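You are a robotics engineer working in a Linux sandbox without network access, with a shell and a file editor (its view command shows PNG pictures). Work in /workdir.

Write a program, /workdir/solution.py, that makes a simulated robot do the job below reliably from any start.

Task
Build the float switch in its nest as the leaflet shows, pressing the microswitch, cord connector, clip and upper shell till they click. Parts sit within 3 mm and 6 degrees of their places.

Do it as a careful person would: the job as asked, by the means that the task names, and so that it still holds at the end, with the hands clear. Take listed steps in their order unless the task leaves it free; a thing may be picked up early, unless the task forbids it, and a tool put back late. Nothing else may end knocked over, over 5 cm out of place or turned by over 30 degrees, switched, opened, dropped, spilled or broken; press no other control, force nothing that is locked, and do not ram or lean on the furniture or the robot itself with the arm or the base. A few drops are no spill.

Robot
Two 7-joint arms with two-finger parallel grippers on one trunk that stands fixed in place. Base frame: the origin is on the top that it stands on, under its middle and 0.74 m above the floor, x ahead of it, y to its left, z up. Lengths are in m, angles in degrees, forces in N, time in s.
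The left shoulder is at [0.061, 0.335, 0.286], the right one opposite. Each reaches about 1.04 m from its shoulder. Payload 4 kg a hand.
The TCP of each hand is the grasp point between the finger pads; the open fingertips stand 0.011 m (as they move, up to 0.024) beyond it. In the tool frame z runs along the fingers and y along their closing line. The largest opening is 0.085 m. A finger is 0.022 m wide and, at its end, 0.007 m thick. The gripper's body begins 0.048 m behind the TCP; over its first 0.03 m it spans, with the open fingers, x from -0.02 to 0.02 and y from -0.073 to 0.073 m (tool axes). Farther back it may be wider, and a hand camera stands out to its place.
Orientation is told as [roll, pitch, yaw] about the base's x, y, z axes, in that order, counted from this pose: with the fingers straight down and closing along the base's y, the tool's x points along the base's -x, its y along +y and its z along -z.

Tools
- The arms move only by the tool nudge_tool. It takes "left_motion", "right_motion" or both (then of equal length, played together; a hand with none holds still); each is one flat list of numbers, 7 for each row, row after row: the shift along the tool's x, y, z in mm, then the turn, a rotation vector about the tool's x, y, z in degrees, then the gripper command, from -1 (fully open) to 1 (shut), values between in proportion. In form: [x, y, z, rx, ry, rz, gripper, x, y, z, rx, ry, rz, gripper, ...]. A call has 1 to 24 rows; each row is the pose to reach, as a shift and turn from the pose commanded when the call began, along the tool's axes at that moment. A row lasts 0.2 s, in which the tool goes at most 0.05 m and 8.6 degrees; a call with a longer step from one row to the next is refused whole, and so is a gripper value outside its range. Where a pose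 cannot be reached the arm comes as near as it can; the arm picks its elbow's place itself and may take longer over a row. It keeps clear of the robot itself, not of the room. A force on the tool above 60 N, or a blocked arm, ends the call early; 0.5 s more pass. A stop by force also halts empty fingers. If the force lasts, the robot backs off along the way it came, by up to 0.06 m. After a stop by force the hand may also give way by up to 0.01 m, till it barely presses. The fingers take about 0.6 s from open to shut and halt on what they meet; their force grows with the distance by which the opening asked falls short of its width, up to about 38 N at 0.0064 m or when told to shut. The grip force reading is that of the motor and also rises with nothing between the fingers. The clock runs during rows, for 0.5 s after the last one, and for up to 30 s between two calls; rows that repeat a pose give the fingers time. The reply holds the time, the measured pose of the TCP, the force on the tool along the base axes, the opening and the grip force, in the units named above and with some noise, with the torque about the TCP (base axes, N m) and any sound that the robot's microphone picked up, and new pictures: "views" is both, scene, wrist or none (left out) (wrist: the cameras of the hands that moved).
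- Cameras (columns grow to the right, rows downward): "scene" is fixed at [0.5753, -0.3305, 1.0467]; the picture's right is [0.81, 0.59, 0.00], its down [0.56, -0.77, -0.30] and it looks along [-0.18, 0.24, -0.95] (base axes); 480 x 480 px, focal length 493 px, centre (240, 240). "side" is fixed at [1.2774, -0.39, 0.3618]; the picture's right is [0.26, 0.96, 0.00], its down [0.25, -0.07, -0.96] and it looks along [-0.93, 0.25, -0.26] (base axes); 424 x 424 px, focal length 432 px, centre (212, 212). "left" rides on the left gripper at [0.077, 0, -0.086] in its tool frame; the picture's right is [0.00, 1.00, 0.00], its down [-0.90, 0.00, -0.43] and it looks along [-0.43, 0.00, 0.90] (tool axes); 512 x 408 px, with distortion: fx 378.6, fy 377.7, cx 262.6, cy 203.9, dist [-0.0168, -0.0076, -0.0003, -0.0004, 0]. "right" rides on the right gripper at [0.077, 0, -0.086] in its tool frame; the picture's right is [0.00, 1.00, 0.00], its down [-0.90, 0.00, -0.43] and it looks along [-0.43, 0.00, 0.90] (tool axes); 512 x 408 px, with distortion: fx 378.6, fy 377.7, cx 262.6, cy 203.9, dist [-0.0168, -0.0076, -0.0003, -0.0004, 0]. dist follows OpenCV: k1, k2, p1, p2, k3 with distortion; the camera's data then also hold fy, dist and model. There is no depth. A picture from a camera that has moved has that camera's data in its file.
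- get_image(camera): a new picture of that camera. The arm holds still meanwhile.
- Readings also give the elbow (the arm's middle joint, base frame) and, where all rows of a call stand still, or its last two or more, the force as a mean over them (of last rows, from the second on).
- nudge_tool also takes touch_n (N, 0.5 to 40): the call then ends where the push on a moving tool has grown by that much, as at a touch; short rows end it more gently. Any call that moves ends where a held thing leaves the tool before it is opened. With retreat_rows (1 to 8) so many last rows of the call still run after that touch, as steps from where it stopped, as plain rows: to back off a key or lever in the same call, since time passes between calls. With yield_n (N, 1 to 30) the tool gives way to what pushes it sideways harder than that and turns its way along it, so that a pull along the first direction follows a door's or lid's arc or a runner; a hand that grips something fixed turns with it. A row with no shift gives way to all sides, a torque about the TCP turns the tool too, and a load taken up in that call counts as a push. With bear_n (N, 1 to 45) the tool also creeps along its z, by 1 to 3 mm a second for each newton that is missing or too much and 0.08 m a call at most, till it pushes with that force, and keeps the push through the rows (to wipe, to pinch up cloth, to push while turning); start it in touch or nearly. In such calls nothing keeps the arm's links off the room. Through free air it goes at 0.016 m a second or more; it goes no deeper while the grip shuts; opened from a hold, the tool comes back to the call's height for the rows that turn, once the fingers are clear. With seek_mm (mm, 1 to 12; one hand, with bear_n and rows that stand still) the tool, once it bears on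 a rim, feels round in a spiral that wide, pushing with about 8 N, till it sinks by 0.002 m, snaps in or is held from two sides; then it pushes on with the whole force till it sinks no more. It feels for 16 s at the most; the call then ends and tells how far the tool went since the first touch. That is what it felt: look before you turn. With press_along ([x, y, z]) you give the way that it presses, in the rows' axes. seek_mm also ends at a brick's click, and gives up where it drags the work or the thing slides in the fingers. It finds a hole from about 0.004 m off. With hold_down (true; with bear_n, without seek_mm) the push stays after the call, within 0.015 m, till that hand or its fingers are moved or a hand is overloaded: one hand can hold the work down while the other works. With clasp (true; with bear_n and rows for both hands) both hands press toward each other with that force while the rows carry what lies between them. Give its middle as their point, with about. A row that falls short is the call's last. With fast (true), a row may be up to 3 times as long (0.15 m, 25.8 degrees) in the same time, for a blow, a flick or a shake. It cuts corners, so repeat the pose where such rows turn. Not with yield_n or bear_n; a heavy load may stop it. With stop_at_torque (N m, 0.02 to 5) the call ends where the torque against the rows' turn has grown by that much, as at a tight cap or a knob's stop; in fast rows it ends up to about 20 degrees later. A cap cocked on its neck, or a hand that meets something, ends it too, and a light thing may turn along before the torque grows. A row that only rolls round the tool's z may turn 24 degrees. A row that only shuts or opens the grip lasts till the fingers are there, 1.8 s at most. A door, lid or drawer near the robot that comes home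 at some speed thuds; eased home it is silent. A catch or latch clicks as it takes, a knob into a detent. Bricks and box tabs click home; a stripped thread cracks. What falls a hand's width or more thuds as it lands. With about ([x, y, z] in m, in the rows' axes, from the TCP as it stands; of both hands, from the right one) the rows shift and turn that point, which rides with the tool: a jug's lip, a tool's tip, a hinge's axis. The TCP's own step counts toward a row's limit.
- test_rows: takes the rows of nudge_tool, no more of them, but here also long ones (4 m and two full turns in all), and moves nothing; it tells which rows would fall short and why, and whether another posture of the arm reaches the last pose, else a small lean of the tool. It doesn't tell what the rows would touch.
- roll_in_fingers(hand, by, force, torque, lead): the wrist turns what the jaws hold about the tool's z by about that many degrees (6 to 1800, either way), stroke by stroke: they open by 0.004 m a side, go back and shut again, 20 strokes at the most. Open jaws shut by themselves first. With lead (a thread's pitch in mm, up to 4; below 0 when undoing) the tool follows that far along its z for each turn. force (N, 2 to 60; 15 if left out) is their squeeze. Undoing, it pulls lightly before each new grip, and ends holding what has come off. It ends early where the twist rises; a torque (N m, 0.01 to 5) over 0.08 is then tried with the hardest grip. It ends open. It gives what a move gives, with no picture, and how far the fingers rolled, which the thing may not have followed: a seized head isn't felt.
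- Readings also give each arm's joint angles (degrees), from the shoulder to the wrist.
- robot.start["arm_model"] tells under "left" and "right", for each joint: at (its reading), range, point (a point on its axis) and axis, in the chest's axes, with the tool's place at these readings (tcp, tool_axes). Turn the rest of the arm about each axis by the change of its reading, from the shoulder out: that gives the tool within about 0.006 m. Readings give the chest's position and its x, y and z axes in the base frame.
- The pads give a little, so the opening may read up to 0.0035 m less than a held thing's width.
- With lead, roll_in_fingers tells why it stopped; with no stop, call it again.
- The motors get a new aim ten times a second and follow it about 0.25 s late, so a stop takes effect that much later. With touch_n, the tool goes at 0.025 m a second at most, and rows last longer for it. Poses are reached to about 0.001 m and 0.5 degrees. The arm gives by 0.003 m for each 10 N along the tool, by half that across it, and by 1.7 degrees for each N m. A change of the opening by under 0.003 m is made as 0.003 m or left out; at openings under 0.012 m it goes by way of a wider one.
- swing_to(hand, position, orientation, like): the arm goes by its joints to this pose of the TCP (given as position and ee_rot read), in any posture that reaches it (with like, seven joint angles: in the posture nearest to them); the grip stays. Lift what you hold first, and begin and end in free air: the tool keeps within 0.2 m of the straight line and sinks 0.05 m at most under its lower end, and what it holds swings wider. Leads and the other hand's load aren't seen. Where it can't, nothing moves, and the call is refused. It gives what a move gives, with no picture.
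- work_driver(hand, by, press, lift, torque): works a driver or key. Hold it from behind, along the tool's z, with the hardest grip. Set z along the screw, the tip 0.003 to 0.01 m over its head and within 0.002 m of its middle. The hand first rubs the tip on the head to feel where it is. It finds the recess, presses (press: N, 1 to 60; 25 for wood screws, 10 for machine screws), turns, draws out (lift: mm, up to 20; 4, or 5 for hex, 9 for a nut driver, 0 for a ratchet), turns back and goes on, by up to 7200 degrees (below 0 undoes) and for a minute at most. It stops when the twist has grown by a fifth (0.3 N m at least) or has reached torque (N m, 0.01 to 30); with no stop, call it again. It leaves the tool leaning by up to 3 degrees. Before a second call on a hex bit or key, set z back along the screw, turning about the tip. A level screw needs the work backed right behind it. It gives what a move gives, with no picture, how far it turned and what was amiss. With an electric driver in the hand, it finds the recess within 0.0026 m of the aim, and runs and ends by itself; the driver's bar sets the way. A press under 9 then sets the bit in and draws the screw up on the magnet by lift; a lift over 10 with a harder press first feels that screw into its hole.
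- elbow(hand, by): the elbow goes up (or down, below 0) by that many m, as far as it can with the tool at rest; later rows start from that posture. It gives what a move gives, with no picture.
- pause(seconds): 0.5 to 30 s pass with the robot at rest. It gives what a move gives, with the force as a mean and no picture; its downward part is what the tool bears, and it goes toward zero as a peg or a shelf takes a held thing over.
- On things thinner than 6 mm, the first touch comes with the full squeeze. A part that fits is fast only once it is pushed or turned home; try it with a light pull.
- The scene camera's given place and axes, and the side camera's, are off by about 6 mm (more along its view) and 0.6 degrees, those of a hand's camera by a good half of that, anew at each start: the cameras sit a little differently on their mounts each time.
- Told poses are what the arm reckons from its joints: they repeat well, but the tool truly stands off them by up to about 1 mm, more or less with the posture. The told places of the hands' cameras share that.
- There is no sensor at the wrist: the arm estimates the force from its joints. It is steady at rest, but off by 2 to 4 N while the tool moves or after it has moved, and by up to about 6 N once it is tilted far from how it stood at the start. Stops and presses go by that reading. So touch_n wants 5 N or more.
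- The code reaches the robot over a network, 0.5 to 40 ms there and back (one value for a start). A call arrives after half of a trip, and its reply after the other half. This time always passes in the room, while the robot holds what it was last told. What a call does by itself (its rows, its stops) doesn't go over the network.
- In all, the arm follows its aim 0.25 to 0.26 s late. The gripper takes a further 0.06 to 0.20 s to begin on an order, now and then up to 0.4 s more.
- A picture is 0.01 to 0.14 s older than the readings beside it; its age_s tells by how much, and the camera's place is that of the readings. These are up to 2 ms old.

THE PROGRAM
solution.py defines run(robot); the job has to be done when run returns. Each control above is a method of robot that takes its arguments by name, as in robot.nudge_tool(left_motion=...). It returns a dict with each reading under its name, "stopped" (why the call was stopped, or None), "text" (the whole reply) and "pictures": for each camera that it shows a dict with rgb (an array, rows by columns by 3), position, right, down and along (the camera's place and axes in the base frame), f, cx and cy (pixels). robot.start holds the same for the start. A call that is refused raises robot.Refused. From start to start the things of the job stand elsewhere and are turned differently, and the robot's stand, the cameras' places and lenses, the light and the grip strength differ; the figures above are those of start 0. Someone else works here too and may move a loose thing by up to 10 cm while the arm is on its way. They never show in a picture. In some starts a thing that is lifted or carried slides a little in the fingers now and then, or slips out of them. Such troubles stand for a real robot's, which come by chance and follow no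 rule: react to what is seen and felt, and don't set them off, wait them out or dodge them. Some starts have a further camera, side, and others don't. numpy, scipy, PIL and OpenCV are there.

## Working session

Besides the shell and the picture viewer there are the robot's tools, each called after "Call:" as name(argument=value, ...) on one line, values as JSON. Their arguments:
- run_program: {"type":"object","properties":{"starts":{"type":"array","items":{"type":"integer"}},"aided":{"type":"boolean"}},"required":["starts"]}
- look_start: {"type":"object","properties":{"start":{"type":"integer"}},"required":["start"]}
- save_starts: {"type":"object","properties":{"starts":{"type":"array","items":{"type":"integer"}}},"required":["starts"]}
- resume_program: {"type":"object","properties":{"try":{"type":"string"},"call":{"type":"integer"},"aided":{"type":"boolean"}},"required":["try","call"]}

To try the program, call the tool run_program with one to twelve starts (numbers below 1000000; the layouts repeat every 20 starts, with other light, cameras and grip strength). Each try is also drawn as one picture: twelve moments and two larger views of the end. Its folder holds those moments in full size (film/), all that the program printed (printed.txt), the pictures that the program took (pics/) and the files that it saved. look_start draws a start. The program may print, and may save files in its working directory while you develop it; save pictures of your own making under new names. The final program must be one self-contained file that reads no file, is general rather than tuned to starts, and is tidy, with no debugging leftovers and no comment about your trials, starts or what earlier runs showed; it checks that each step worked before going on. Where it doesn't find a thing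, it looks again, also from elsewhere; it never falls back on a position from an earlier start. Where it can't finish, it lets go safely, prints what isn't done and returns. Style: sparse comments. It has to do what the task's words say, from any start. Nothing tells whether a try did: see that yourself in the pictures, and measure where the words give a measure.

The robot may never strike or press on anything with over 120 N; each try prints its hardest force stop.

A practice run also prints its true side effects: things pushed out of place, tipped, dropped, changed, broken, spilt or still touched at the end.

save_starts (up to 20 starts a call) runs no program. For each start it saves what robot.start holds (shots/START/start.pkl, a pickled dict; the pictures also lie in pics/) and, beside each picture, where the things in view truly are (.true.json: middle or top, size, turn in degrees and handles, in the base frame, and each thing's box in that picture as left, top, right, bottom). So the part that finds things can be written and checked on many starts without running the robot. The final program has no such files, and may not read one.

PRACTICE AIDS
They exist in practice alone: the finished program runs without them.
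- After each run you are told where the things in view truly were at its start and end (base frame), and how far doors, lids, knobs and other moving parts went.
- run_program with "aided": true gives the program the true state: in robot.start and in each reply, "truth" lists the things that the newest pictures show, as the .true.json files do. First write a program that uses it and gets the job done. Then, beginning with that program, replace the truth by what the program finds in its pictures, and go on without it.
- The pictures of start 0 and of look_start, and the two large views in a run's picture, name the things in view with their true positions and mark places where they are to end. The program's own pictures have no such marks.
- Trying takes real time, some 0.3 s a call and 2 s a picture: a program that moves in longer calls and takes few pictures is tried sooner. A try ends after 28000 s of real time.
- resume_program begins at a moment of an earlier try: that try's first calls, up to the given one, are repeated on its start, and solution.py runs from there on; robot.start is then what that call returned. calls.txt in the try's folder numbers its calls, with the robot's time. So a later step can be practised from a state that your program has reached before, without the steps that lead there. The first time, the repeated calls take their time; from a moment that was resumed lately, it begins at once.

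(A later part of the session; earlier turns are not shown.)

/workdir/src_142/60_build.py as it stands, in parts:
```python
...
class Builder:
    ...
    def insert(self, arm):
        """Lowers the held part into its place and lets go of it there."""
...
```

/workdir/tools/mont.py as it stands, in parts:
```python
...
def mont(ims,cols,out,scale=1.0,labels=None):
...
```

Call:
run_program(starts=[403,404,405,406,407,408,409,410,411,412,413,414])

```text
start 403: the program ran to its end; ended at 418 s after 286 calls; force stops 0; side effects: none; picture: runs/142_start403/film.png
truly, at the start (base frame, m): lower shell middle [0.366, -0.175, 0.009], turned -130.0 degrees; ball cage middle [0.321, -0.013, 0.008], turned -74.0 degrees; striker middle [0.319, 0.103, 0.01], turned -34.0 degrees; steel ball middle [0.739, 0.13, 0.01], turned -36.0 degrees; microswitch middle [0.38, -0.06, 0.005], turned 35.0 degrees; cord connector middle [0.524, -0.183, 0.008], turned 55.0 degrees; cage clip middle [0.537, 0.112, 0.008], turned 80.0 degrees; upper shell middle [0.639, 0.064, 0.014], turned 91.0 degrees; leaflet middle [0.592, 0.299, 0.133], turned -4.0 degrees
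truly, at the end (base frame, m): lower shell middle [0.502, -0.05, 0.017], turned 0.0 degrees; ball cage middle [0.484, -0.05, 0.02], turned -1.0 degrees; striker middle [0.506, -0.05, 0.025], turned 0.0 degrees; steel ball middle [0.482, -0.05, 0.024], turned -38.0 degrees; microswitch middle [0.525, -0.05, 0.023], turned 0.0 degrees; cord connector middle [0.56, -0.05, 0.022], turned 0.0 degrees; cage clip middle [0.484, -0.05, 0.032], turned -1.0 degrees; upper shell middle [0.502, -0.05, 0.032], turned -1.0 degrees
The float switch is built.

start 404: the program ran to its end; ended at 369 s after 250 calls; force stops 0; side effects: none; picture: runs/142_start404/film.png
truly, at the start (base frame, m): lower shell middle [0.324, -0.122, 0.009], turned -131.0 degrees; ball cage middle [0.33, 0.086, 0.008], turned 59.0 degrees; striker middle [0.371, -0.033, 0.01], turned -122.0 degrees; steel ball middle [0.641, -0.205, 0.01], turned -66.0 degrees; microswitch middle [0.496, -0.166, 0.005], turned 162.0 degrees; cord connector middle [0.553, -0.14, 0.008], turned 41.0 degrees; cage clip middle [0.668, 0.073, 0.008], turned 80.0 degrees; upper shell middle [0.414, 0.084, 0.014], turned -93.0 degrees; leaflet middle [0.404, 0.276, 0.133], turned -6.0 degrees
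truly, at the end (base frame, m): lower shell middle [0.502, -0.05, 0.017], turned 0.0 degrees; ball cage middle [0.485, -0.05, 0.02], turned 0.0 degrees; striker middle [0.505, -0.05, 0.025], turned -1.0 degrees; steel ball middle [0.481, -0.051, 0.024], turned -26.0 degrees; microswitch middle [0.524, -0.05, 0.023], turned 0.0 degrees; cord connector middle [0.56, -0.05, 0.022], turned 0.0 degrees; cage clip middle [0.485, -0.05, 0.032], turned 0.0 degrees; upper shell middle [0.502, -0.05, 0.032], turned 0.0 degrees
The float switch is built.

start 405: the program ran to its end; ended at 487 s after 301 calls; force stops 0; side effects: none; picture: runs/142_start405/film.png
truly, at the start (base frame, m): lower shell middle [0.007, -0.187, 0.009], turned 12.0 degrees; ball cage middle [0.406, -0.355, 0.008], turned 54.0 degrees; striker middle [0.128, -0.214, 0.01], turned 89.0 degrees; steel ball middle [0.228, -0.368, 0.01], turned -153.0 degrees; microswitch middle [0.268, -0.091, 0.005], turned -126.0 degrees; cord connector middle [0.501, -0.311, 0.008], turned 19.0 degrees; cage clip middle [0.365, -0.154, 0.008], turned 108.0 degrees; upper shell middle [0.296, -0.534, 0.014], turned 110.0 degrees; leaflet middle [0.544, -0.04, 0.133], turned -53.0 degrees
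truly, at the end (base frame, m): lower shell middle [0.284, -0.284, 0.017], turned -45.0 degrees; ball cage middle [0.271, -0.272, 0.02], turned -45.0 degrees; striker middle [0.286, -0.288, 0.025], turned -45.0 degrees; steel ball middle [0.269, -0.27, 0.024], turned -118.0 degrees; cord connector middle [0.325, -0.325, 0.022], turned -45.0 degrees; cage clip middle [0.271, -0.272, 0.032], turned 135.0 degrees; upper shell middle [0.284, -0.284, 0.032], turned -45.0 degrees
The float switch is built.

start 406: the program ran to its end; ended at 477 s after 290 calls; force stops 0; side effects: none; picture: runs/142_start406/film.png
truly, at the start (base frame, m): lower shell middle [0.236, 0.009, 0.009], turned -178.0 degrees; ball cage middle [0.338, -0.026, 0.008], turned -172.0 degrees; striker middle [0.258, -0.158, 0.01], turned -166.0 degrees; steel ball middle [0.606, 0.062, 0.01], turned -115.0 degrees; microswitch middle [0.328, 0.138, 0.005], turned 106.0 degrees; cord connector middle [0.605, -0.143, 0.008], turned -151.0 degrees; cage clip middle [0.399, -0.219, 0.008], turned 163.0 degrees; upper shell middle [0.809, -0.122, 0.014], turned -49.0 degrees; leaflet middle [0.594, 0.275, 0.133], turned 19.0 degrees
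truly, at the end (base frame, m): lower shell middle [0.502, -0.05, 0.017], turned 0.0 degrees; ball cage middle [0.484, -0.05, 0.02], turned 0.0 degrees; striker middle [0.505, -0.051, 0.025], turned 0.0 degrees; steel ball middle [0.481, -0.051, 0.024], turned -115.0 degrees; microswitch middle [0.524, -0.05, 0.023], turned 0.0 degrees; cord connector middle [0.56, -0.05, 0.022], turned 0.0 degrees; cage clip middle [0.484, -0.05, 0.032], turned -180.0 degrees; upper shell middle [0.502, -0.05, 0.032], turned 0.0 degrees
The float switch is built.

start 407: the program ran to its end; ended at 816 s after 445 calls; force stops 0; side effects: none; picture: runs/142_start407/film.png
truly, at the start (base frame, m): lower shell middle [0.163, 0.049, 0.009], turned 22.0 degrees; ball cage middle [0.17, -0.044, 0.008], turned 35.0 degrees; striker middle [0.189, -0.11, 0.01], turned 60.0 degrees; steel ball middle [0.422, 0.036, 0.01], turned 54.0 degrees; microswitch middle [0.099, 0.134, 0.005], turned -166.0 degrees; cord connector middle [0.385, -0.237, 0.008], turned -70.0 degrees; cage clip middle [0.121, -0.172, 0.008], turned 24.0 degrees; upper shell middle [0.435, -0.084, 0.014], turned -114.0 degrees; leaflet middle [0.639, -0.073, 0.133], turned -87.0 degrees
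truly, at the end (base frame, m): lower shell middle [0.3, -0.052, 0.017], turned -90.0 degrees; ball cage middle [0.3, -0.035, 0.02], turned -89.0 degrees; striker middle [0.301, -0.056, 0.025], turned -90.0 degrees; steel ball middle [0.301, -0.032, 0.024], turned 45.0 degrees; microswitch middle [0.3, -0.075, 0.023], turned -90.0 degrees; cord connector middle [0.3, -0.11, 0.022], turned -90.0 degrees; cage clip middle [0.3, -0.035, 0.032], turned 91.0 degrees; upper shell middle [0.3, -0.052, 0.032], turned -90.0 degrees
Trouble: the microswitch slipped out of the fingers
The float switch is built.

start 408: the program ran to its end; ended at 451 s after 279 calls; force stops 0; side effects: none; picture: runs/142_start408/film.png
truly, at the start (base frame, m): lower shell middle [0.147, -0.121, 0.009], turned -99.0 degrees; ball cage middle [0.419, 0.028, 0.008], turned 77.0 degrees; striker middle [0.272, -0.134, 0.01], turned 108.0 degrees; steel ball middle [0.472, -0.055, 0.01], turned -112.0 degrees; microswitch middle [0.081, -0.164, 0.005], turned -112.0 degrees; cord connector middle [0.31, 0.033, 0.008], turned 69.0 degrees; cage clip middle [0.508, 0.067, 0.008], turned 62.0 degrees; upper shell middle [0.406, -0.206, 0.014], turned -16.0 degrees; leaflet middle [0.42, 0.278, 0.133], turned 11.0 degrees
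truly, at the end (base frame, m): lower shell middle [0.302, -0.05, 0.017], turned 0.0 degrees; ball cage middle [0.286, -0.05, 0.02], turned 0.0 degrees; striker middle [0.307, -0.05, 0.025], turned -1.0 degrees; steel ball middle [0.281, -0.05, 0.024], turned -51.0 degrees; microswitch middle [0.325, -0.05, 0.023], turned 1.0 degrees; cord connector middle [0.36, -0.05, 0.022], turned 0.0 degrees; cage clip middle [0.286, -0.05, 0.032], turned 0.0 degrees; upper shell middle [0.302, -0.05, 0.032], turned 0.0 degrees
Trouble: the lower shell slipped out of the fingers
Trouble: the steel ball slipped out of the fingers
The float switch is built.

start 409: the program ran to its end; ended at 461 s after 282 calls; force stops 0; side effects: none; picture: runs/142_start409/film.png
truly, at the start (base frame, m): lower shell middle [0.504, -0.241, 0.009], turned 126.0 degrees; ball cage middle [0.555, 0.078, 0.008], turned -6.0 degrees; striker middle [0.375, -0.085, 0.01], turned -69.0 degrees; steel ball middle [0.677, 0.06, 0.01], turned 129.0 degrees; microswitch middle [0.31, -0.132, 0.005], turned 109.0 degrees; cord connector middle [0.44, 0.091, 0.008], turned -137.0 degrees; cage clip middle [0.348, 0.07, 0.008], turned -179.0 degrees; upper shell middle [0.745, -0.131, 0.014], turned -144.0 degrees; leaflet middle [0.419, 0.281, 0.133], turned -3.0 degrees
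truly, at the end (base frame, m): lower shell middle [0.502, -0.05, 0.017], turned 0.0 degrees; ball cage middle [0.484, -0.05, 0.02], turned 0.0 degrees; striker middle [0.505, -0.05, 0.025], turned 0.0 degrees; steel ball middle [0.481, -0.05, 0.024], turned 109.0 degrees; microswitch middle [0.524, -0.05, 0.023], turned 0.0 degrees; cord connector middle [0.56, -0.051, 0.022], turned 0.0 degrees; cage clip middle [0.484, -0.05, 0.032], turned 180.0 degrees; upper shell middle [0.502, -0.05, 0.032], turned 0.0 degrees
Trouble: the upper shell slipped out of the fingers
The float switch is built.

start 410: the program ran to its end; ended at 516 s after 318 calls; force stops 0; side effects: none; picture: runs/142_start410/film.png
truly, at the start (base frame, m): lower shell middle [0.419, -0.272, 0.009], turned 52.0 degrees; ball cage middle [0.341, -0.119, 0.008], turned -131.0 degrees; striker middle [0.573, -0.243, 0.01], turned -49.0 degrees; steel ball middle [0.362, -0.034, 0.01], turned 143.0 degrees; microswitch middle [0.347, 0.017, 0.005], turned -108.0 degrees; cord connector middle [0.508, 0.103, 0.008], turned -127.0 degrees; cage clip middle [0.571, 0.132, 0.008], turned -149.0 degrees; upper shell middle [0.646, 0.026, 0.014], turned -164.0 degrees; leaflet middle [0.495, 0.281, 0.133], turned 2.0 degrees
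truly, at the end (base frame, m): lower shell middle [0.452, -0.05, 0.017], turned -1.0 degrees; ball cage middle [0.434, -0.05, 0.02], turned -1.0 degrees; striker middle [0.454, -0.051, 0.025], turned -1.0 degrees; steel ball middle [0.432, -0.05, 0.024], turned 123.0 degrees; microswitch middle [0.475, -0.05, 0.023], turned 0.0 degrees; cord connector middle [0.51, -0.051, 0.022], turned -1.0 degrees; cage clip middle [0.434, -0.05, 0.032], turned 179.0 degrees; upper shell middle [0.452, -0.05, 0.032], turned -1.0 degrees
Trouble: the ball cage is not as it was seen
Trouble: the ball cage slipped out of the fingers
Trouble: the ball cage is not as it was seen
The float switch is built.

start 411: the program ran to its end; ended at 420 s after 272 calls; force stops 0; side effects: none; picture: runs/142_start411/film.png
truly, at the start (base frame, m): lower shell middle [0.148, -0.037, 0.009], turned 17.0 degrees; ball cage middle [0.41, -0.188, 0.008], turned -98.0 degrees; striker middle [0.365, 0.165, 0.01], turned -84.0 degrees; steel ball middle [0.426, 0.037, 0.01], turned -87.0 degrees; microswitch middle [0.488, 0.064, 0.005], turned -58.0 degrees; cord connector middle [0.64, -0.213, 0.008], turned 23.0 degrees; cage clip middle [0.298, -0.176, 0.008], turned 52.0 degrees; upper shell middle [0.638, -0.002, 0.014], turned 47.0 degrees; leaflet middle [0.393, 0.312, 0.133], turned -6.0 degrees
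truly, at the end (base frame, m): lower shell middle [0.402, -0.05, 0.017], turned 0.0 degrees; ball cage middle [0.384, -0.05, 0.02], turned 0.0 degrees; striker middle [0.404, -0.05, 0.025], turned 0.0 degrees; steel ball middle [0.381, -0.05, 0.024], turned -87.0 degrees; microswitch middle [0.424, -0.05, 0.023], turned 0.0 degrees; cord connector middle [0.46, -0.05, 0.022], turned 1.0 degrees; cage clip middle [0.384, -0.05, 0.032], turned 0.0 degrees; upper shell middle [0.402, -0.05, 0.032], turned 0.0 degrees
The float switch is built.

start 412: the program ran to its end; ended at 428 s after 261 calls; force stops 0; side effects: none; picture: runs/142_start412/film.png
truly, at the start (base frame, m): lower shell middle [0.138, -0.203, 0.009], turned -117.0 degrees; ball cage middle [0.449, -0.228, 0.008], turned -19.0 degrees; striker middle [0.379, 0.117, 0.01], turned -3.0 degrees; steel ball middle [0.262, -0.474, 0.01], turned 11.0 degrees; microswitch middle [0.317, 0.034, 0.005], turned 127.0 degrees; cord connector middle [0.345, -0.281, 0.008], turned 117.0 degrees; cage clip middle [0.213, 0.026, 0.008], turned 60.0 degrees; upper shell middle [0.416, -0.097, 0.014], turned 70.0 degrees; leaflet middle [0.653, -0.168, 0.133], turned -72.0 degrees
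truly, at the end (base frame, m): lower shell middle [0.3, -0.153, 0.017], turned -90.0 degrees; ball cage middle [0.299, -0.135, 0.02], turned -90.0 degrees; steel ball middle [0.299, -0.131, 0.024], turned 78.0 degrees; microswitch middle [0.3, -0.175, 0.023], turned -90.0 degrees; cord connector middle [0.299, -0.211, 0.022], turned -90.0 degrees; cage clip middle [0.299, -0.135, 0.032], turned 89.0 degrees; upper shell middle [0.3, -0.152, 0.032], turned -91.0 degrees
The float switch is built.

start 413: the program ran to its end; ended at 391 s after 257 calls; force stops 0; side effects: none; picture: runs/142_start413/film.png
truly, at the start (base frame, m): lower shell middle [0.205, -0.054, 0.009], turned 39.0 degrees; ball cage middle [0.423, -0.169, 0.008], turned 173.0 degrees; striker middle [0.498, 0.039, 0.01], turned 77.0 degrees; steel ball middle [0.535, -0.177, 0.01], turned 5.0 degrees; microswitch middle [0.43, 0.088, 0.005], turned 129.0 degrees; cord connector middle [0.308, -0.059, 0.008], turned 164.0 degrees; cage clip middle [0.623, 0.032, 0.008], turned -50.0 degrees; upper shell middle [0.322, -0.212, 0.014], turned 157.0 degrees; leaflet middle [0.468, 0.313, 0.133], turned 8.0 degrees
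truly, at the end (base frame, m): lower shell middle [0.452, -0.05, 0.017], turned 0.0 degrees; ball cage middle [0.434, -0.05, 0.02], turned 0.0 degrees; striker middle [0.455, -0.05, 0.025], turned 0.0 degrees; steel ball middle [0.431, -0.05, 0.024], turned -35.0 degrees; microswitch middle [0.474, -0.05, 0.023], turned 0.0 degrees; cord connector middle [0.51, -0.05, 0.022], turned 0.0 degrees; cage clip middle [0.434, -0.05, 0.032], turned 0.0 degrees; upper shell middle [0.452, -0.05, 0.032], turned 0.0 degrees
The float switch is built.

start 414: the program ran to its end; ended at 398 s after 263 calls; force stops 0; side effects: none; picture: runs/142_start414/film.png
truly, at the start (base frame, m): lower shell middle [0.333, -0.12, 0.009], turned 136.0 degrees; ball cage middle [0.175, -0.073, 0.008], turned -61.0 degrees; striker middle [0.651, 0.001, 0.01], turned 92.0 degrees; steel ball middle [0.726, -0.235, 0.01], turned -139.0 degrees; microswitch middle [0.539, -0.152, 0.005], turned -144.0 degrees; cord connector middle [0.526, -0.218, 0.008], turned 38.0 degrees; cage clip middle [0.375, 0.062, 0.008], turned 57.0 degrees; upper shell middle [0.754, -0.021, 0.014], turned 97.0 degrees; leaflet middle [0.472, 0.294, 0.133], turned -6.0 degrees
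truly, at the end (base frame, m): lower shell middle [0.502, -0.05, 0.017], turned 0.0 degrees; ball cage middle [0.485, -0.05, 0.02], turned 0.0 degrees; striker middle [0.506, -0.05, 0.025], turned 0.0 degrees; steel ball middle [0.481, -0.05, 0.024], turned -99.0 degrees; microswitch middle [0.524, -0.05, 0.023], turned 0.0 degrees; cord connector middle [0.56, -0.05, 0.022], turned 0.0 degrees; cage clip middle [0.485, -0.05, 0.032], turned 0.0 degrees; upper shell middle [0.502, -0.05, 0.032], turned 0.0 degrees
Trouble: the upper shell is not as it was seen
The float switch is built.
```

```bash
cd /workdir && ls runs/142_start412/pics | tail -14; ls runs/142_start405/pics | tail -14; cat tools/mont.py
```

```text
273_right.json
273_right.png
275_right.json
275_right.png
277_right.json
277_right.png
280_right.json
280_right.png
282_right.json
282_right.png
286_right.json
286_right.png
289_right.json
289_right.png
311_left.json
311_left.png
314_left.json
314_left.png
316_left.json
316_left.png
319_left.json
319_left.png
321_left.json
321_left.png
325_left.json
325_left.png
328_left.json
328_left.png
import sys,cv2,numpy as np
def mont(ims,cols,out,scale=1.0,labels=None):
    ims=[cv2.resize(i,None,fx=scale,fy=scale,interpolation=cv2.INTER_CUBIC if scale>1 else cv2.INTER_AREA) if scale!=1 else i.copy() for i in ims]
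    h=max(i.shape[0] for i in ims); w=max(i.shape[1] for i in ims)
    rows=(len(ims)+cols-1)//cols
    M=np.zeros((rows*h,cols*w,3),np.uint8)
    for k,i in enumerate(ims):
        if i.ndim==2: i=cv2.cvtColor(i,cv2.COLOR_GRAY2BGR)
        if labels: cv2.putText(i,str(labels[k]),(3,14),0,0.5,(0,255,255),1)
        M[k//cols*h:k//cols*h+i.shape[0],k%cols*w:k%cols*w+i.shape[1]]=i
    cv2.imwrite(out,M)
if __name__=='__main__':
    out,cols,scale=sys.argv[1],int(sys.argv[2]),float(sys.argv[3])
    fs=sys.argv[4:]
    mont([cv2.imread(f) for f in fs],cols,out,scale,[f.replace('/pics','')[-28:] for f in fs])
```

Call:
run_program(starts=[416,417,418,419,420,421,422,423,424,425,426,427])

```text
start 416: the program ran to its end; ended at 417 s after 276 calls; force stops 0; side effects: none; picture: runs/143_start416/film.png
truly, at the start (base frame, m): lower shell middle [0.122, -0.034, 0.009], turned -33.0 degrees; ball cage middle [0.518, 0.071, 0.008], turned -35.0 degrees; striker middle [0.266, 0.011, 0.01], turned 175.0 degrees; steel ball middle [0.34, 0.066, 0.01], turned -15.0 degrees; microswitch middle [0.205, 0.11, 0.005], turned 5.0 degrees; cord connector middle [0.5, -0.227, 0.008], turned -11.0 degrees; cage clip middle [0.253, -0.083, 0.008], turned 26.0 degrees; upper shell middle [0.641, -0.102, 0.014], turned 105.0 degrees; leaflet middle [0.394, 0.26, 0.133], turned 3.0 degrees
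truly, at the end (base frame, m): lower shell middle [0.402, -0.05, 0.017], turned 0.0 degrees; ball cage middle [0.384, -0.05, 0.02], turned 0.0 degrees; striker middle [0.406, -0.05, 0.025], turned 1.0 degrees; steel ball middle [0.381, -0.05, 0.024], turned -16.0 degrees; microswitch middle [0.424, -0.05, 0.023], turned 0.0 degrees; cord connector middle [0.46, -0.05, 0.022], turned 0.0 degrees; cage clip middle [0.384, -0.05, 0.032], turned 0.0 degrees; upper shell middle [0.402, -0.05, 0.032], turned 0.0 degrees
Trouble: the cord connector slipped out of the fingers
The float switch is built.

start 417: the program ran to its end; ended at 377 s after 247 calls; force stops 0; side effects: none; picture: runs/143_start417/film.png
truly, at the start (base frame, m): lower shell middle [0.237, -0.215, 0.009], turned -153.0 degrees; ball cage middle [0.228, -0.037, 0.008], turned 174.0 degrees; striker middle [0.246, 0.037, 0.01], turned 39.0 degrees; steel ball middle [0.603, -0.134, 0.01], turned -58.0 degrees; microswitch middle [0.188, 0.02, 0.005], turned 32.0 degrees; cord connector middle [0.335, -0.267, 0.008], turned -166.0 degrees; cage clip middle [0.464, -0.175, 0.008], turned -143.0 degrees; upper shell middle [0.488, 0.031, 0.014], turned -61.0 degrees; leaflet middle [0.425, 0.257, 0.133], turned -8.0 degrees
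truly, at the end (base frame, m): lower shell middle [0.402, -0.1, 0.017], turned 0.0 degrees; ball cage middle [0.384, -0.1, 0.02], turned 0.0 degrees; striker middle [0.405, -0.1, 0.025], turned -1.0 degrees; steel ball middle [0.382, -0.1, 0.024], turned -18.0 degrees; microswitch middle [0.424, -0.1, 0.023], turned 0.0 degrees; cord connector middle [0.46, -0.1, 0.022], turned 0.0 degrees; cage clip middle [0.384, -0.1, 0.032], turned 179.0 degrees; upper shell middle [0.402, -0.1, 0.032], turned 0.0 degrees
The float switch is built.

start 418: the program ran to its end; ended at 518 s after 315 calls; force stops 0; side effects: none; picture: runs/143_start418/film.png
truly, at the start (base frame, m): lower shell middle [0.419, 0.093, 0.009], turned -31.0 degrees; ball cage middle [0.41, -0.292, 0.008], turned 68.0 degrees; striker middle [0.361, 0.008, 0.01], turned -75.0 degrees; steel ball middle [0.172, -0.244, 0.01], turned 32.0 degrees; microswitch middle [0.243, 0.118, 0.005], turned -42.0 degrees; cord connector middle [0.301, 0.018, 0.008], turned 66.0 degrees; cage clip middle [0.201, 0.056, 0.008], turned 124.0 degrees; upper shell middle [0.314, -0.427, 0.014], turned 11.0 degrees; leaflet middle [0.652, -0.093, 0.133], turned -84.0 degrees
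truly, at the end (base frame, m): lower shell middle [0.3, -0.152, 0.017], turned -90.0 degrees; ball cage middle [0.3, -0.135, 0.02], turned -90.0 degrees; striker middle [0.3, -0.156, 0.025], turned -91.0 degrees; steel ball middle [0.3, -0.131, 0.024], turned 42.0 degrees; microswitch middle [0.3, -0.175, 0.023], turned -89.0 degrees; cord connector middle [0.3, -0.21, 0.022], turned -90.0 degrees; cage clip middle [0.3, -0.135, 0.032], turned 90.0 degrees; upper shell middle [0.3, -0.152, 0.032], turned -90.0 degrees
Trouble: the microswitch slipped out of the fingers
Trouble: the microswitch slipped out of the fingers
Trouble: the steel ball slipped out of the fingers
The float switch is built.

start 419: the program ran to its end; ended at 380 s after 251 calls; force stops 0; side effects: none; picture: runs/143_start419/film.png
truly, at the start (base frame, m): lower shell middle [0.384, -0.19, 0.009], turned -65.0 degrees; ball cage middle [0.294, -0.211, 0.008], turned -40.0 degrees; striker middle [0.474, -0.254, 0.01], turned -18.0 degrees; steel ball middle [0.57, 0.015, 0.01], turned -27.0 degrees; microswitch middle [0.554, 0.079, 0.005], turned -58.0 degrees; cord connector middle [0.608, -0.203, 0.008], turned 94.0 degrees; cage clip middle [0.23, -0.009, 0.008], turned 26.0 degrees; upper shell middle [0.662, -0.059, 0.014], turned 115.0 degrees; leaflet middle [0.558, 0.25, 0.133], turned 11.0 degrees
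truly, at the end (base frame, m): lower shell middle [0.502, -0.1, 0.017], turned 0.0 degrees; ball cage middle [0.485, -0.1, 0.02], turned 0.0 degrees; striker middle [0.506, -0.1, 0.025], turned 0.0 degrees; steel ball middle [0.481, -0.101, 0.024], turned -26.0 degrees; microswitch middle [0.524, -0.1, 0.023], turned 0.0 degrees; cord connector middle [0.56, -0.1, 0.022], turned 0.0 degrees; cage clip middle [0.485, -0.1, 0.032], turned 1.0 degrees; upper shell middle [0.502, -0.1, 0.032], turned 0.0 degrees
The float switch is built.

start 420: the program ran to its end; ended at 598 s after 336 calls; force stops 0; side effects: none; picture: runs/143_start420/film.png
truly, at the start (base frame, m): lower shell middle [0.15, 0.067, 0.009], turned -81.0 degrees; ball cage middle [0.26, -0.038, 0.008], turned 13.0 degrees; striker middle [0.405, -0.215, 0.01], turned -114.0 degrees; steel ball middle [0.501, -0.2, 0.01], turned -26.0 degrees; microswitch middle [0.28, -0.171, 0.005], turned 154.0 degrees; cord connector middle [0.424, 0.046, 0.008], turned -91.0 degrees; cage clip middle [0.721, -0.03, 0.008], turned 28.0 degrees; upper shell middle [0.514, -0.35, 0.014], turned -64.0 degrees; leaflet middle [0.433, 0.254, 0.133], turned -5.0 degrees
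truly, at the end (base frame, m): lower shell middle [0.452, -0.101, 0.017], turned 0.0 degrees; ball cage middle [0.435, -0.1, 0.02], turned 0.0 degrees; striker middle [0.455, -0.1, 0.025], turned 0.0 degrees; steel ball middle [0.431, -0.1, 0.024], turned -26.0 degrees; microswitch middle [0.475, -0.101, 0.023], turned 0.0 degrees; cord connector middle [0.51, -0.1, 0.022], turned 1.0 degrees; cage clip middle [0.435, -0.1, 0.032], turned -180.0 degrees; upper shell middle [0.452, -0.101, 0.032], turned 0.0 degrees
Trouble: the lower shell is not as it was seen
Trouble: no hand could grip the lower shell where it lay
The float switch is built.

start 421: the program ran to its end; ended at 406 s after 255 calls; force stops 0; side effects: none; picture: runs/143_start421/film.png
truly, at the start (base frame, m): lower shell middle [0.41, 0.081, 0.009], turned 147.0 degrees; ball cage middle [0.294, -0.182, 0.008], turned 87.0 degrees; striker middle [0.281, -0.077, 0.01], turned 38.0 degrees; steel ball middle [0.616, -0.081, 0.01], turned -126.0 degrees; microswitch middle [0.184, -0.176, 0.005], turned 151.0 degrees; cord connector middle [0.528, 0.001, 0.008], turned -111.0 degrees; cage clip middle [0.734, -0.087, 0.008], turned 59.0 degrees; upper shell middle [0.399, -0.247, 0.014], turned 166.0 degrees; leaflet middle [0.417, 0.258, 0.133], turned 3.0 degrees
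truly, at the end (base frame, m): lower shell middle [0.452, -0.1, 0.017], turned 0.0 degrees; ball cage middle [0.435, -0.1, 0.02], turned -1.0 degrees; striker middle [0.455, -0.1, 0.025], turned -1.0 degrees; steel ball middle [0.431, -0.099, 0.024], turned -126.0 degrees; microswitch middle [0.475, -0.1, 0.023], turned 0.0 degrees; cord connector middle [0.51, -0.1, 0.022], turned -1.0 degrees; cage clip middle [0.435, -0.1, 0.032], turned 179.0 degrees; upper shell middle [0.452, -0.1, 0.032], turned 0.0 degrees
The float switch is built.

start 422: the program ran to its end; ended at 378 s after 258 calls; force stops 0; side effects: none; picture: runs/143_start422/film.png
truly, at the start (base frame, m): lower shell middle [0.35, -0.112, 0.009], turned -92.0 degrees; ball cage middle [0.387, 0.141, 0.008], turned -87.0 degrees; striker middle [0.209, 0.006, 0.01], turned -44.0 degrees; steel ball middle [0.564, 0.045, 0.01], turned -83.0 degrees; microswitch middle [0.273, -0.054, 0.005], turned 0.0 degrees; cord connector middle [0.524, 0.041, 0.008], turned -58.0 degrees; cage clip middle [0.723, 0.064, 0.008], turned -30.0 degrees; upper shell middle [0.7, -0.053, 0.014], turned 21.0 degrees; leaflet middle [0.498, 0.31, 0.133], turned -5.0 degrees
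truly, at the end (base frame, m): lower shell middle [0.502, -0.05, 0.017], turned 0.0 degrees; ball cage middle [0.484, -0.05, 0.02], turned -1.0 degrees; striker middle [0.505, -0.05, 0.025], turned -1.0 degrees; steel ball middle [0.481, -0.05, 0.024], turned -83.0 degrees; microswitch middle [0.524, -0.05, 0.023], turned 0.0 degrees; cord connector middle [0.56, -0.05, 0.022], turned -1.0 degrees; cage clip middle [0.484, -0.05, 0.032], turned 179.0 degrees; upper shell middle [0.502, -0.05, 0.032], turned 0.0 degrees
Trouble: the clip is not as it was seen
The float switch is built.

start 423: the program ran to its end; ended at 386 s after 256 calls; force stops 0; side effects: none; picture: runs/143_start423/film.png
truly, at the start (base frame, m): lower shell middle [0.366, -0.175, 0.009], turned -130.0 degrees; ball cage middle [0.321, -0.013, 0.008], turned -74.0 degrees; striker middle [0.319, 0.103, 0.01], turned -34.0 degrees; steel ball middle [0.739, 0.13, 0.01], turned -36.0 degrees; microswitch middle [0.38, -0.06, 0.005], turned 35.0 degrees; cord connector middle [0.524, -0.183, 0.008], turned 55.0 degrees; cage clip middle [0.537, 0.112, 0.008], turned 80.0 degrees; upper shell middle [0.639, 0.064, 0.014], turned 91.0 degrees; leaflet middle [0.592, 0.299, 0.133], turned -4.0 degrees
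truly, at the end (base frame, m): lower shell middle [0.502, -0.05, 0.017], turned 0.0 degrees; ball cage middle [0.484, -0.05, 0.02], turned 0.0 degrees; striker middle [0.505, -0.05, 0.025], turned 0.0 degrees; steel ball middle [0.481, -0.05, 0.024], turned -76.0 degrees; microswitch middle [0.524, -0.05, 0.023], turned 0.0 degrees; cord connector middle [0.56, -0.05, 0.022], turned 0.0 degrees; cage clip middle [0.484, -0.05, 0.032], turned 0.0 degrees; upper shell middle [0.502, -0.05, 0.032], turned 0.0 degrees
Trouble: the lower shell is not as it was seen
The float switch is built.

start 424: the program ran to its end; ended at 378 s after 250 calls; force stops 0; side effects: none; picture: runs/143_start424/film.png
truly, at the start (base frame, m): lower shell middle [0.324, -0.122, 0.009], turned -131.0 degrees; ball cage middle [0.33, 0.086, 0.008], turned 59.0 degrees; striker middle [0.371, -0.033, 0.01], turned -122.0 degrees; steel ball middle [0.641, -0.205, 0.01], turned -66.0 degrees; microswitch middle [0.496, -0.167, 0.005], turned 162.0 degrees; cord connector middle [0.553, -0.14, 0.008], turned 41.0 degrees; cage clip middle [0.668, 0.072, 0.008], turned 80.0 degrees; upper shell middle [0.414, 0.084, 0.014], turned -93.0 degrees; leaflet middle [0.404, 0.276, 0.133], turned -6.0 degrees
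truly, at the end (base frame, m): lower shell middle [0.502, -0.05, 0.017], turned 0.0 degrees; ball cage middle [0.484, -0.049, 0.02], turned 0.0 degrees; striker middle [0.504, -0.049, 0.025], turned 0.0 degrees; steel ball middle [0.48, -0.05, 0.024], turned -25.0 degrees; microswitch middle [0.524, -0.05, 0.023], turned 0.0 degrees; cord connector middle [0.56, -0.05, 0.022], turned 0.0 degrees; cage clip middle [0.484, -0.049, 0.032], turned 0.0 degrees; upper shell middle [0.502, -0.05, 0.032], turned 0.0 degrees
The float switch is built.

start 425: the program ran to its end; ended at 500 s after 304 calls; force stops 0; side effects: none; picture: runs/143_start425/film.png
truly, at the start (base frame, m): lower shell middle [0.007, -0.187, 0.009], turned 12.0 degrees; ball cage middle [0.406, -0.355, 0.008], turned 54.0 degrees; striker middle [0.128, -0.214, 0.01], turned 89.0 degrees; steel ball middle [0.228, -0.368, 0.01], turned -153.0 degrees; microswitch middle [0.268, -0.091, 0.005], turned -126.0 degrees; cord connector middle [0.501, -0.311, 0.008], turned 19.0 degrees; cage clip middle [0.365, -0.154, 0.008], turned 108.0 degrees; upper shell middle [0.296, -0.534, 0.014], turned 110.0 degrees; leaflet middle [0.544, -0.04, 0.133], turned -53.0 degrees
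truly, at the end (base frame, m): lower shell middle [0.284, -0.284, 0.017], turned -45.0 degrees; ball cage middle [0.272, -0.272, 0.02], turned -45.0 degrees; striker middle [0.287, -0.287, 0.025], turned -45.0 degrees; steel ball middle [0.269, -0.27, 0.024], turned -118.0 degrees; microswitch middle [0.3, -0.3, 0.023], turned -45.0 degrees; cord connector middle [0.325, -0.325, 0.022], turned -45.0 degrees; cage clip middle [0.272, -0.272, 0.032], turned 135.0 degrees; upper shell middle [0.284, -0.284, 0.032], turned -45.0 degrees
The float switch is built.

start 426: the program ran to its end; ended at 460 s after 281 calls; force stops 0; side effects: none; picture: runs/143_start426/film.png
truly, at the start (base frame, m): lower shell middle [0.236, 0.009, 0.009], turned -178.0 degrees; ball cage middle [0.338, -0.026, 0.008], turned -172.0 degrees; striker middle [0.258, -0.158, 0.01], turned -166.0 degrees; steel ball middle [0.606, 0.062, 0.01], turned -115.0 degrees; microswitch middle [0.328, 0.138, 0.005], turned 106.0 degrees; cord connector middle [0.605, -0.143, 0.008], turned -152.0 degrees; cage clip middle [0.399, -0.219, 0.008], turned 163.0 degrees; upper shell middle [0.809, -0.122, 0.014], turned -49.0 degrees; leaflet middle [0.594, 0.275, 0.133], turned 19.0 degrees
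truly, at the end (base frame, m): lower shell middle [0.502, -0.05, 0.017], turned 0.0 degrees; ball cage middle [0.485, -0.049, 0.02], turned 0.0 degrees; striker middle [0.507, -0.049, 0.025], turned -1.0 degrees; steel ball middle [0.482, -0.049, 0.024], turned -115.0 degrees; microswitch middle [0.525, -0.05, 0.023], turned 0.0 degrees; cord connector middle [0.56, -0.05, 0.022], turned 0.0 degrees; cage clip middle [0.485, -0.049, 0.032], turned 180.0 degrees; upper shell middle [0.502, -0.05, 0.032], turned 0.0 degrees
The float switch is built.

start 427: the program ran to its end; ended at 461 s after 301 calls; force stops 0; side effects: none; picture: runs/143_start427/film.png
truly, at the start (base frame, m): lower shell middle [0.163, 0.049, 0.009], turned 22.0 degrees; ball cage middle [0.17, -0.044, 0.008], turned 35.0 degrees; striker middle [0.189, -0.11, 0.01], turned 60.0 degrees; steel ball middle [0.422, 0.036, 0.01], turned 54.0 degrees; microswitch middle [0.099, 0.134, 0.005], turned -166.0 degrees; cord connector middle [0.385, -0.237, 0.008], turned -70.0 degrees; cage clip middle [0.121, -0.172, 0.008], turned 24.0 degrees; upper shell middle [0.435, -0.084, 0.014], turned -114.0 degrees; leaflet middle [0.639, -0.073, 0.133], turned -87.0 degrees
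truly, at the end (base frame, m): lower shell middle [0.3, -0.052, 0.017], turned -90.0 degrees; ball cage middle [0.3, -0.035, 0.02], turned -90.0 degrees; striker middle [0.3, -0.055, 0.025], turned -89.0 degrees; steel ball middle [0.3, -0.031, 0.024], turned 45.0 degrees; microswitch middle [0.3, -0.074, 0.023], turned -90.0 degrees; cord connector middle [0.3, -0.11, 0.022], turned -90.0 degrees; cage clip middle [0.3, -0.035, 0.032], turned 90.0 degrees; upper shell middle [0.3, -0.052, 0.032], turned -90.0 degrees
Trouble: the striker is not as it was seen
The float switch is built.
```

```bash
cd /workdir; ls runs/142_start412; python3 - <<'E'
import glob,cv2,sys
sys.path.insert(0,'tools')
from mont import mont
ims=[];L=[]
for r in ('142_start412','142_start405'):
    fs=sorted(glob.glob('runs/%s/pics/*.png'%r))
    for f in fs[-14:-2:2]:
        ims.append(cv2.imread(f));L.append(r[-3:]+' '+f[-13:])
mont(ims,4,'view/a.png',0.8,L)
E
```

```text
calls.txt
film
film.png
pics
printed.txt
solution.py
```

View /workdir/view/a.png

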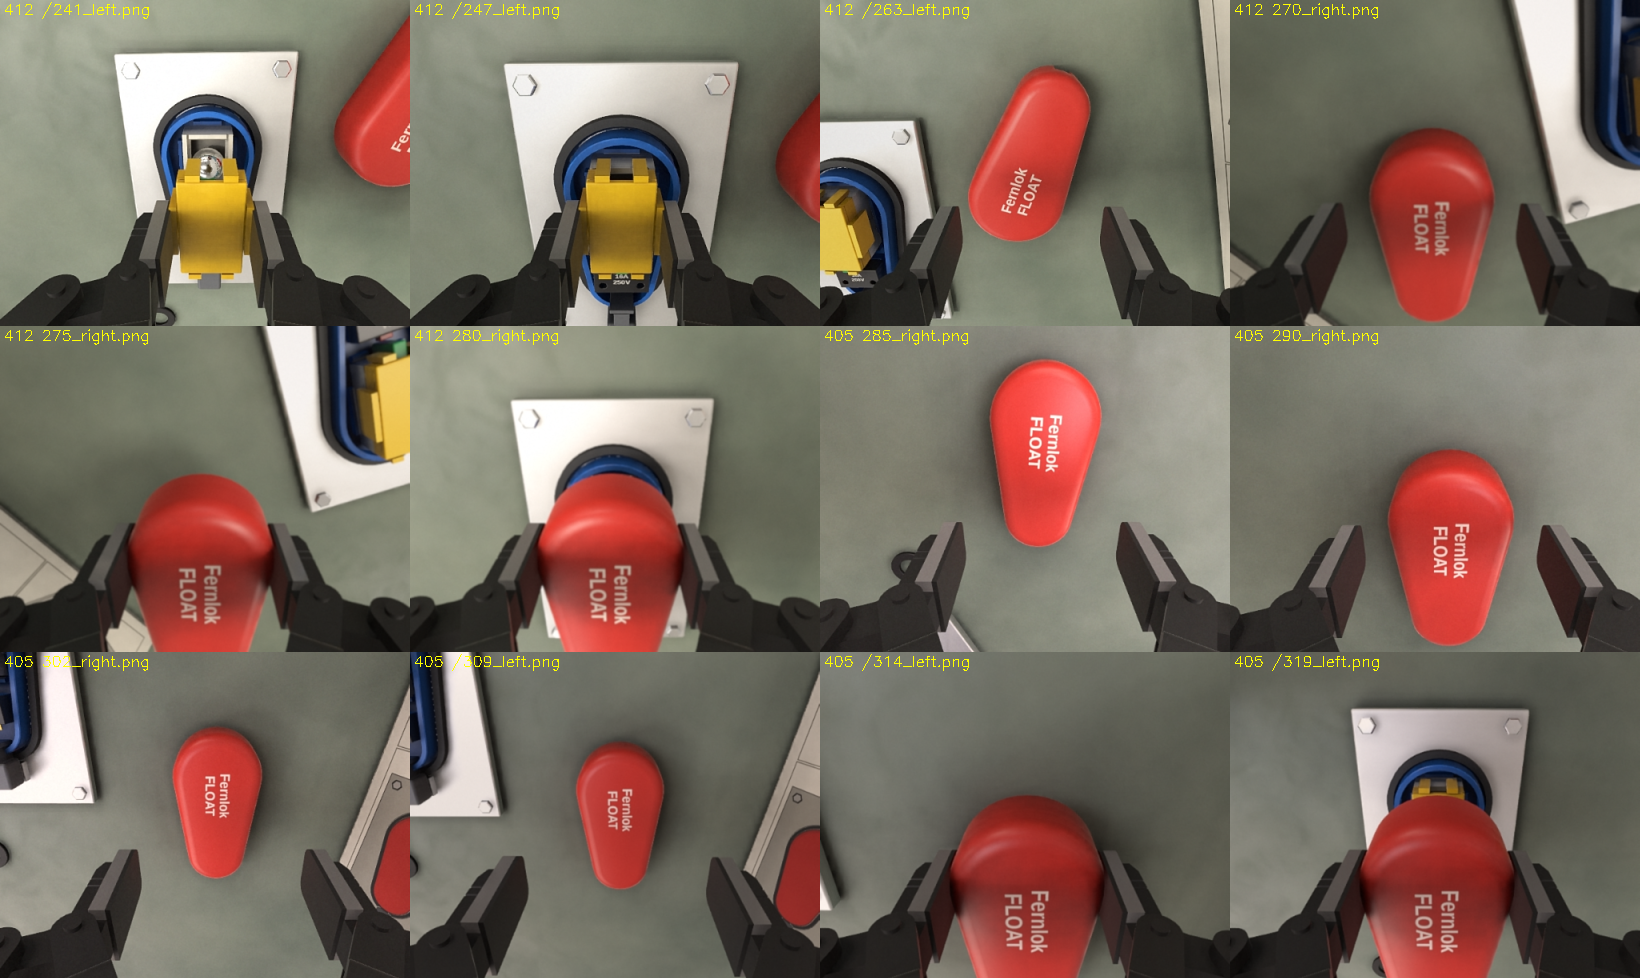

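```bash
cd /workdir && python3 - <<'E'
import glob,cv2,sys
sys.path.insert(0,'tools')
from mont import mont
ims=[];L=[]
for r,sl in (('142_start412',slice(-27,-19)),('142_start405',slice(-27,-15))):
    fs=sorted(glob.glob('runs/%s/pics/*.png'%r))
    for f in fs[sl]:
        ims.append(cv2.imread(f)[60:,80:430]);L.append(r[-3:]+' '+f[-13:])
mont(ims,5,'view/a.png',0.9,L)
E
```

```text
(no output)
```

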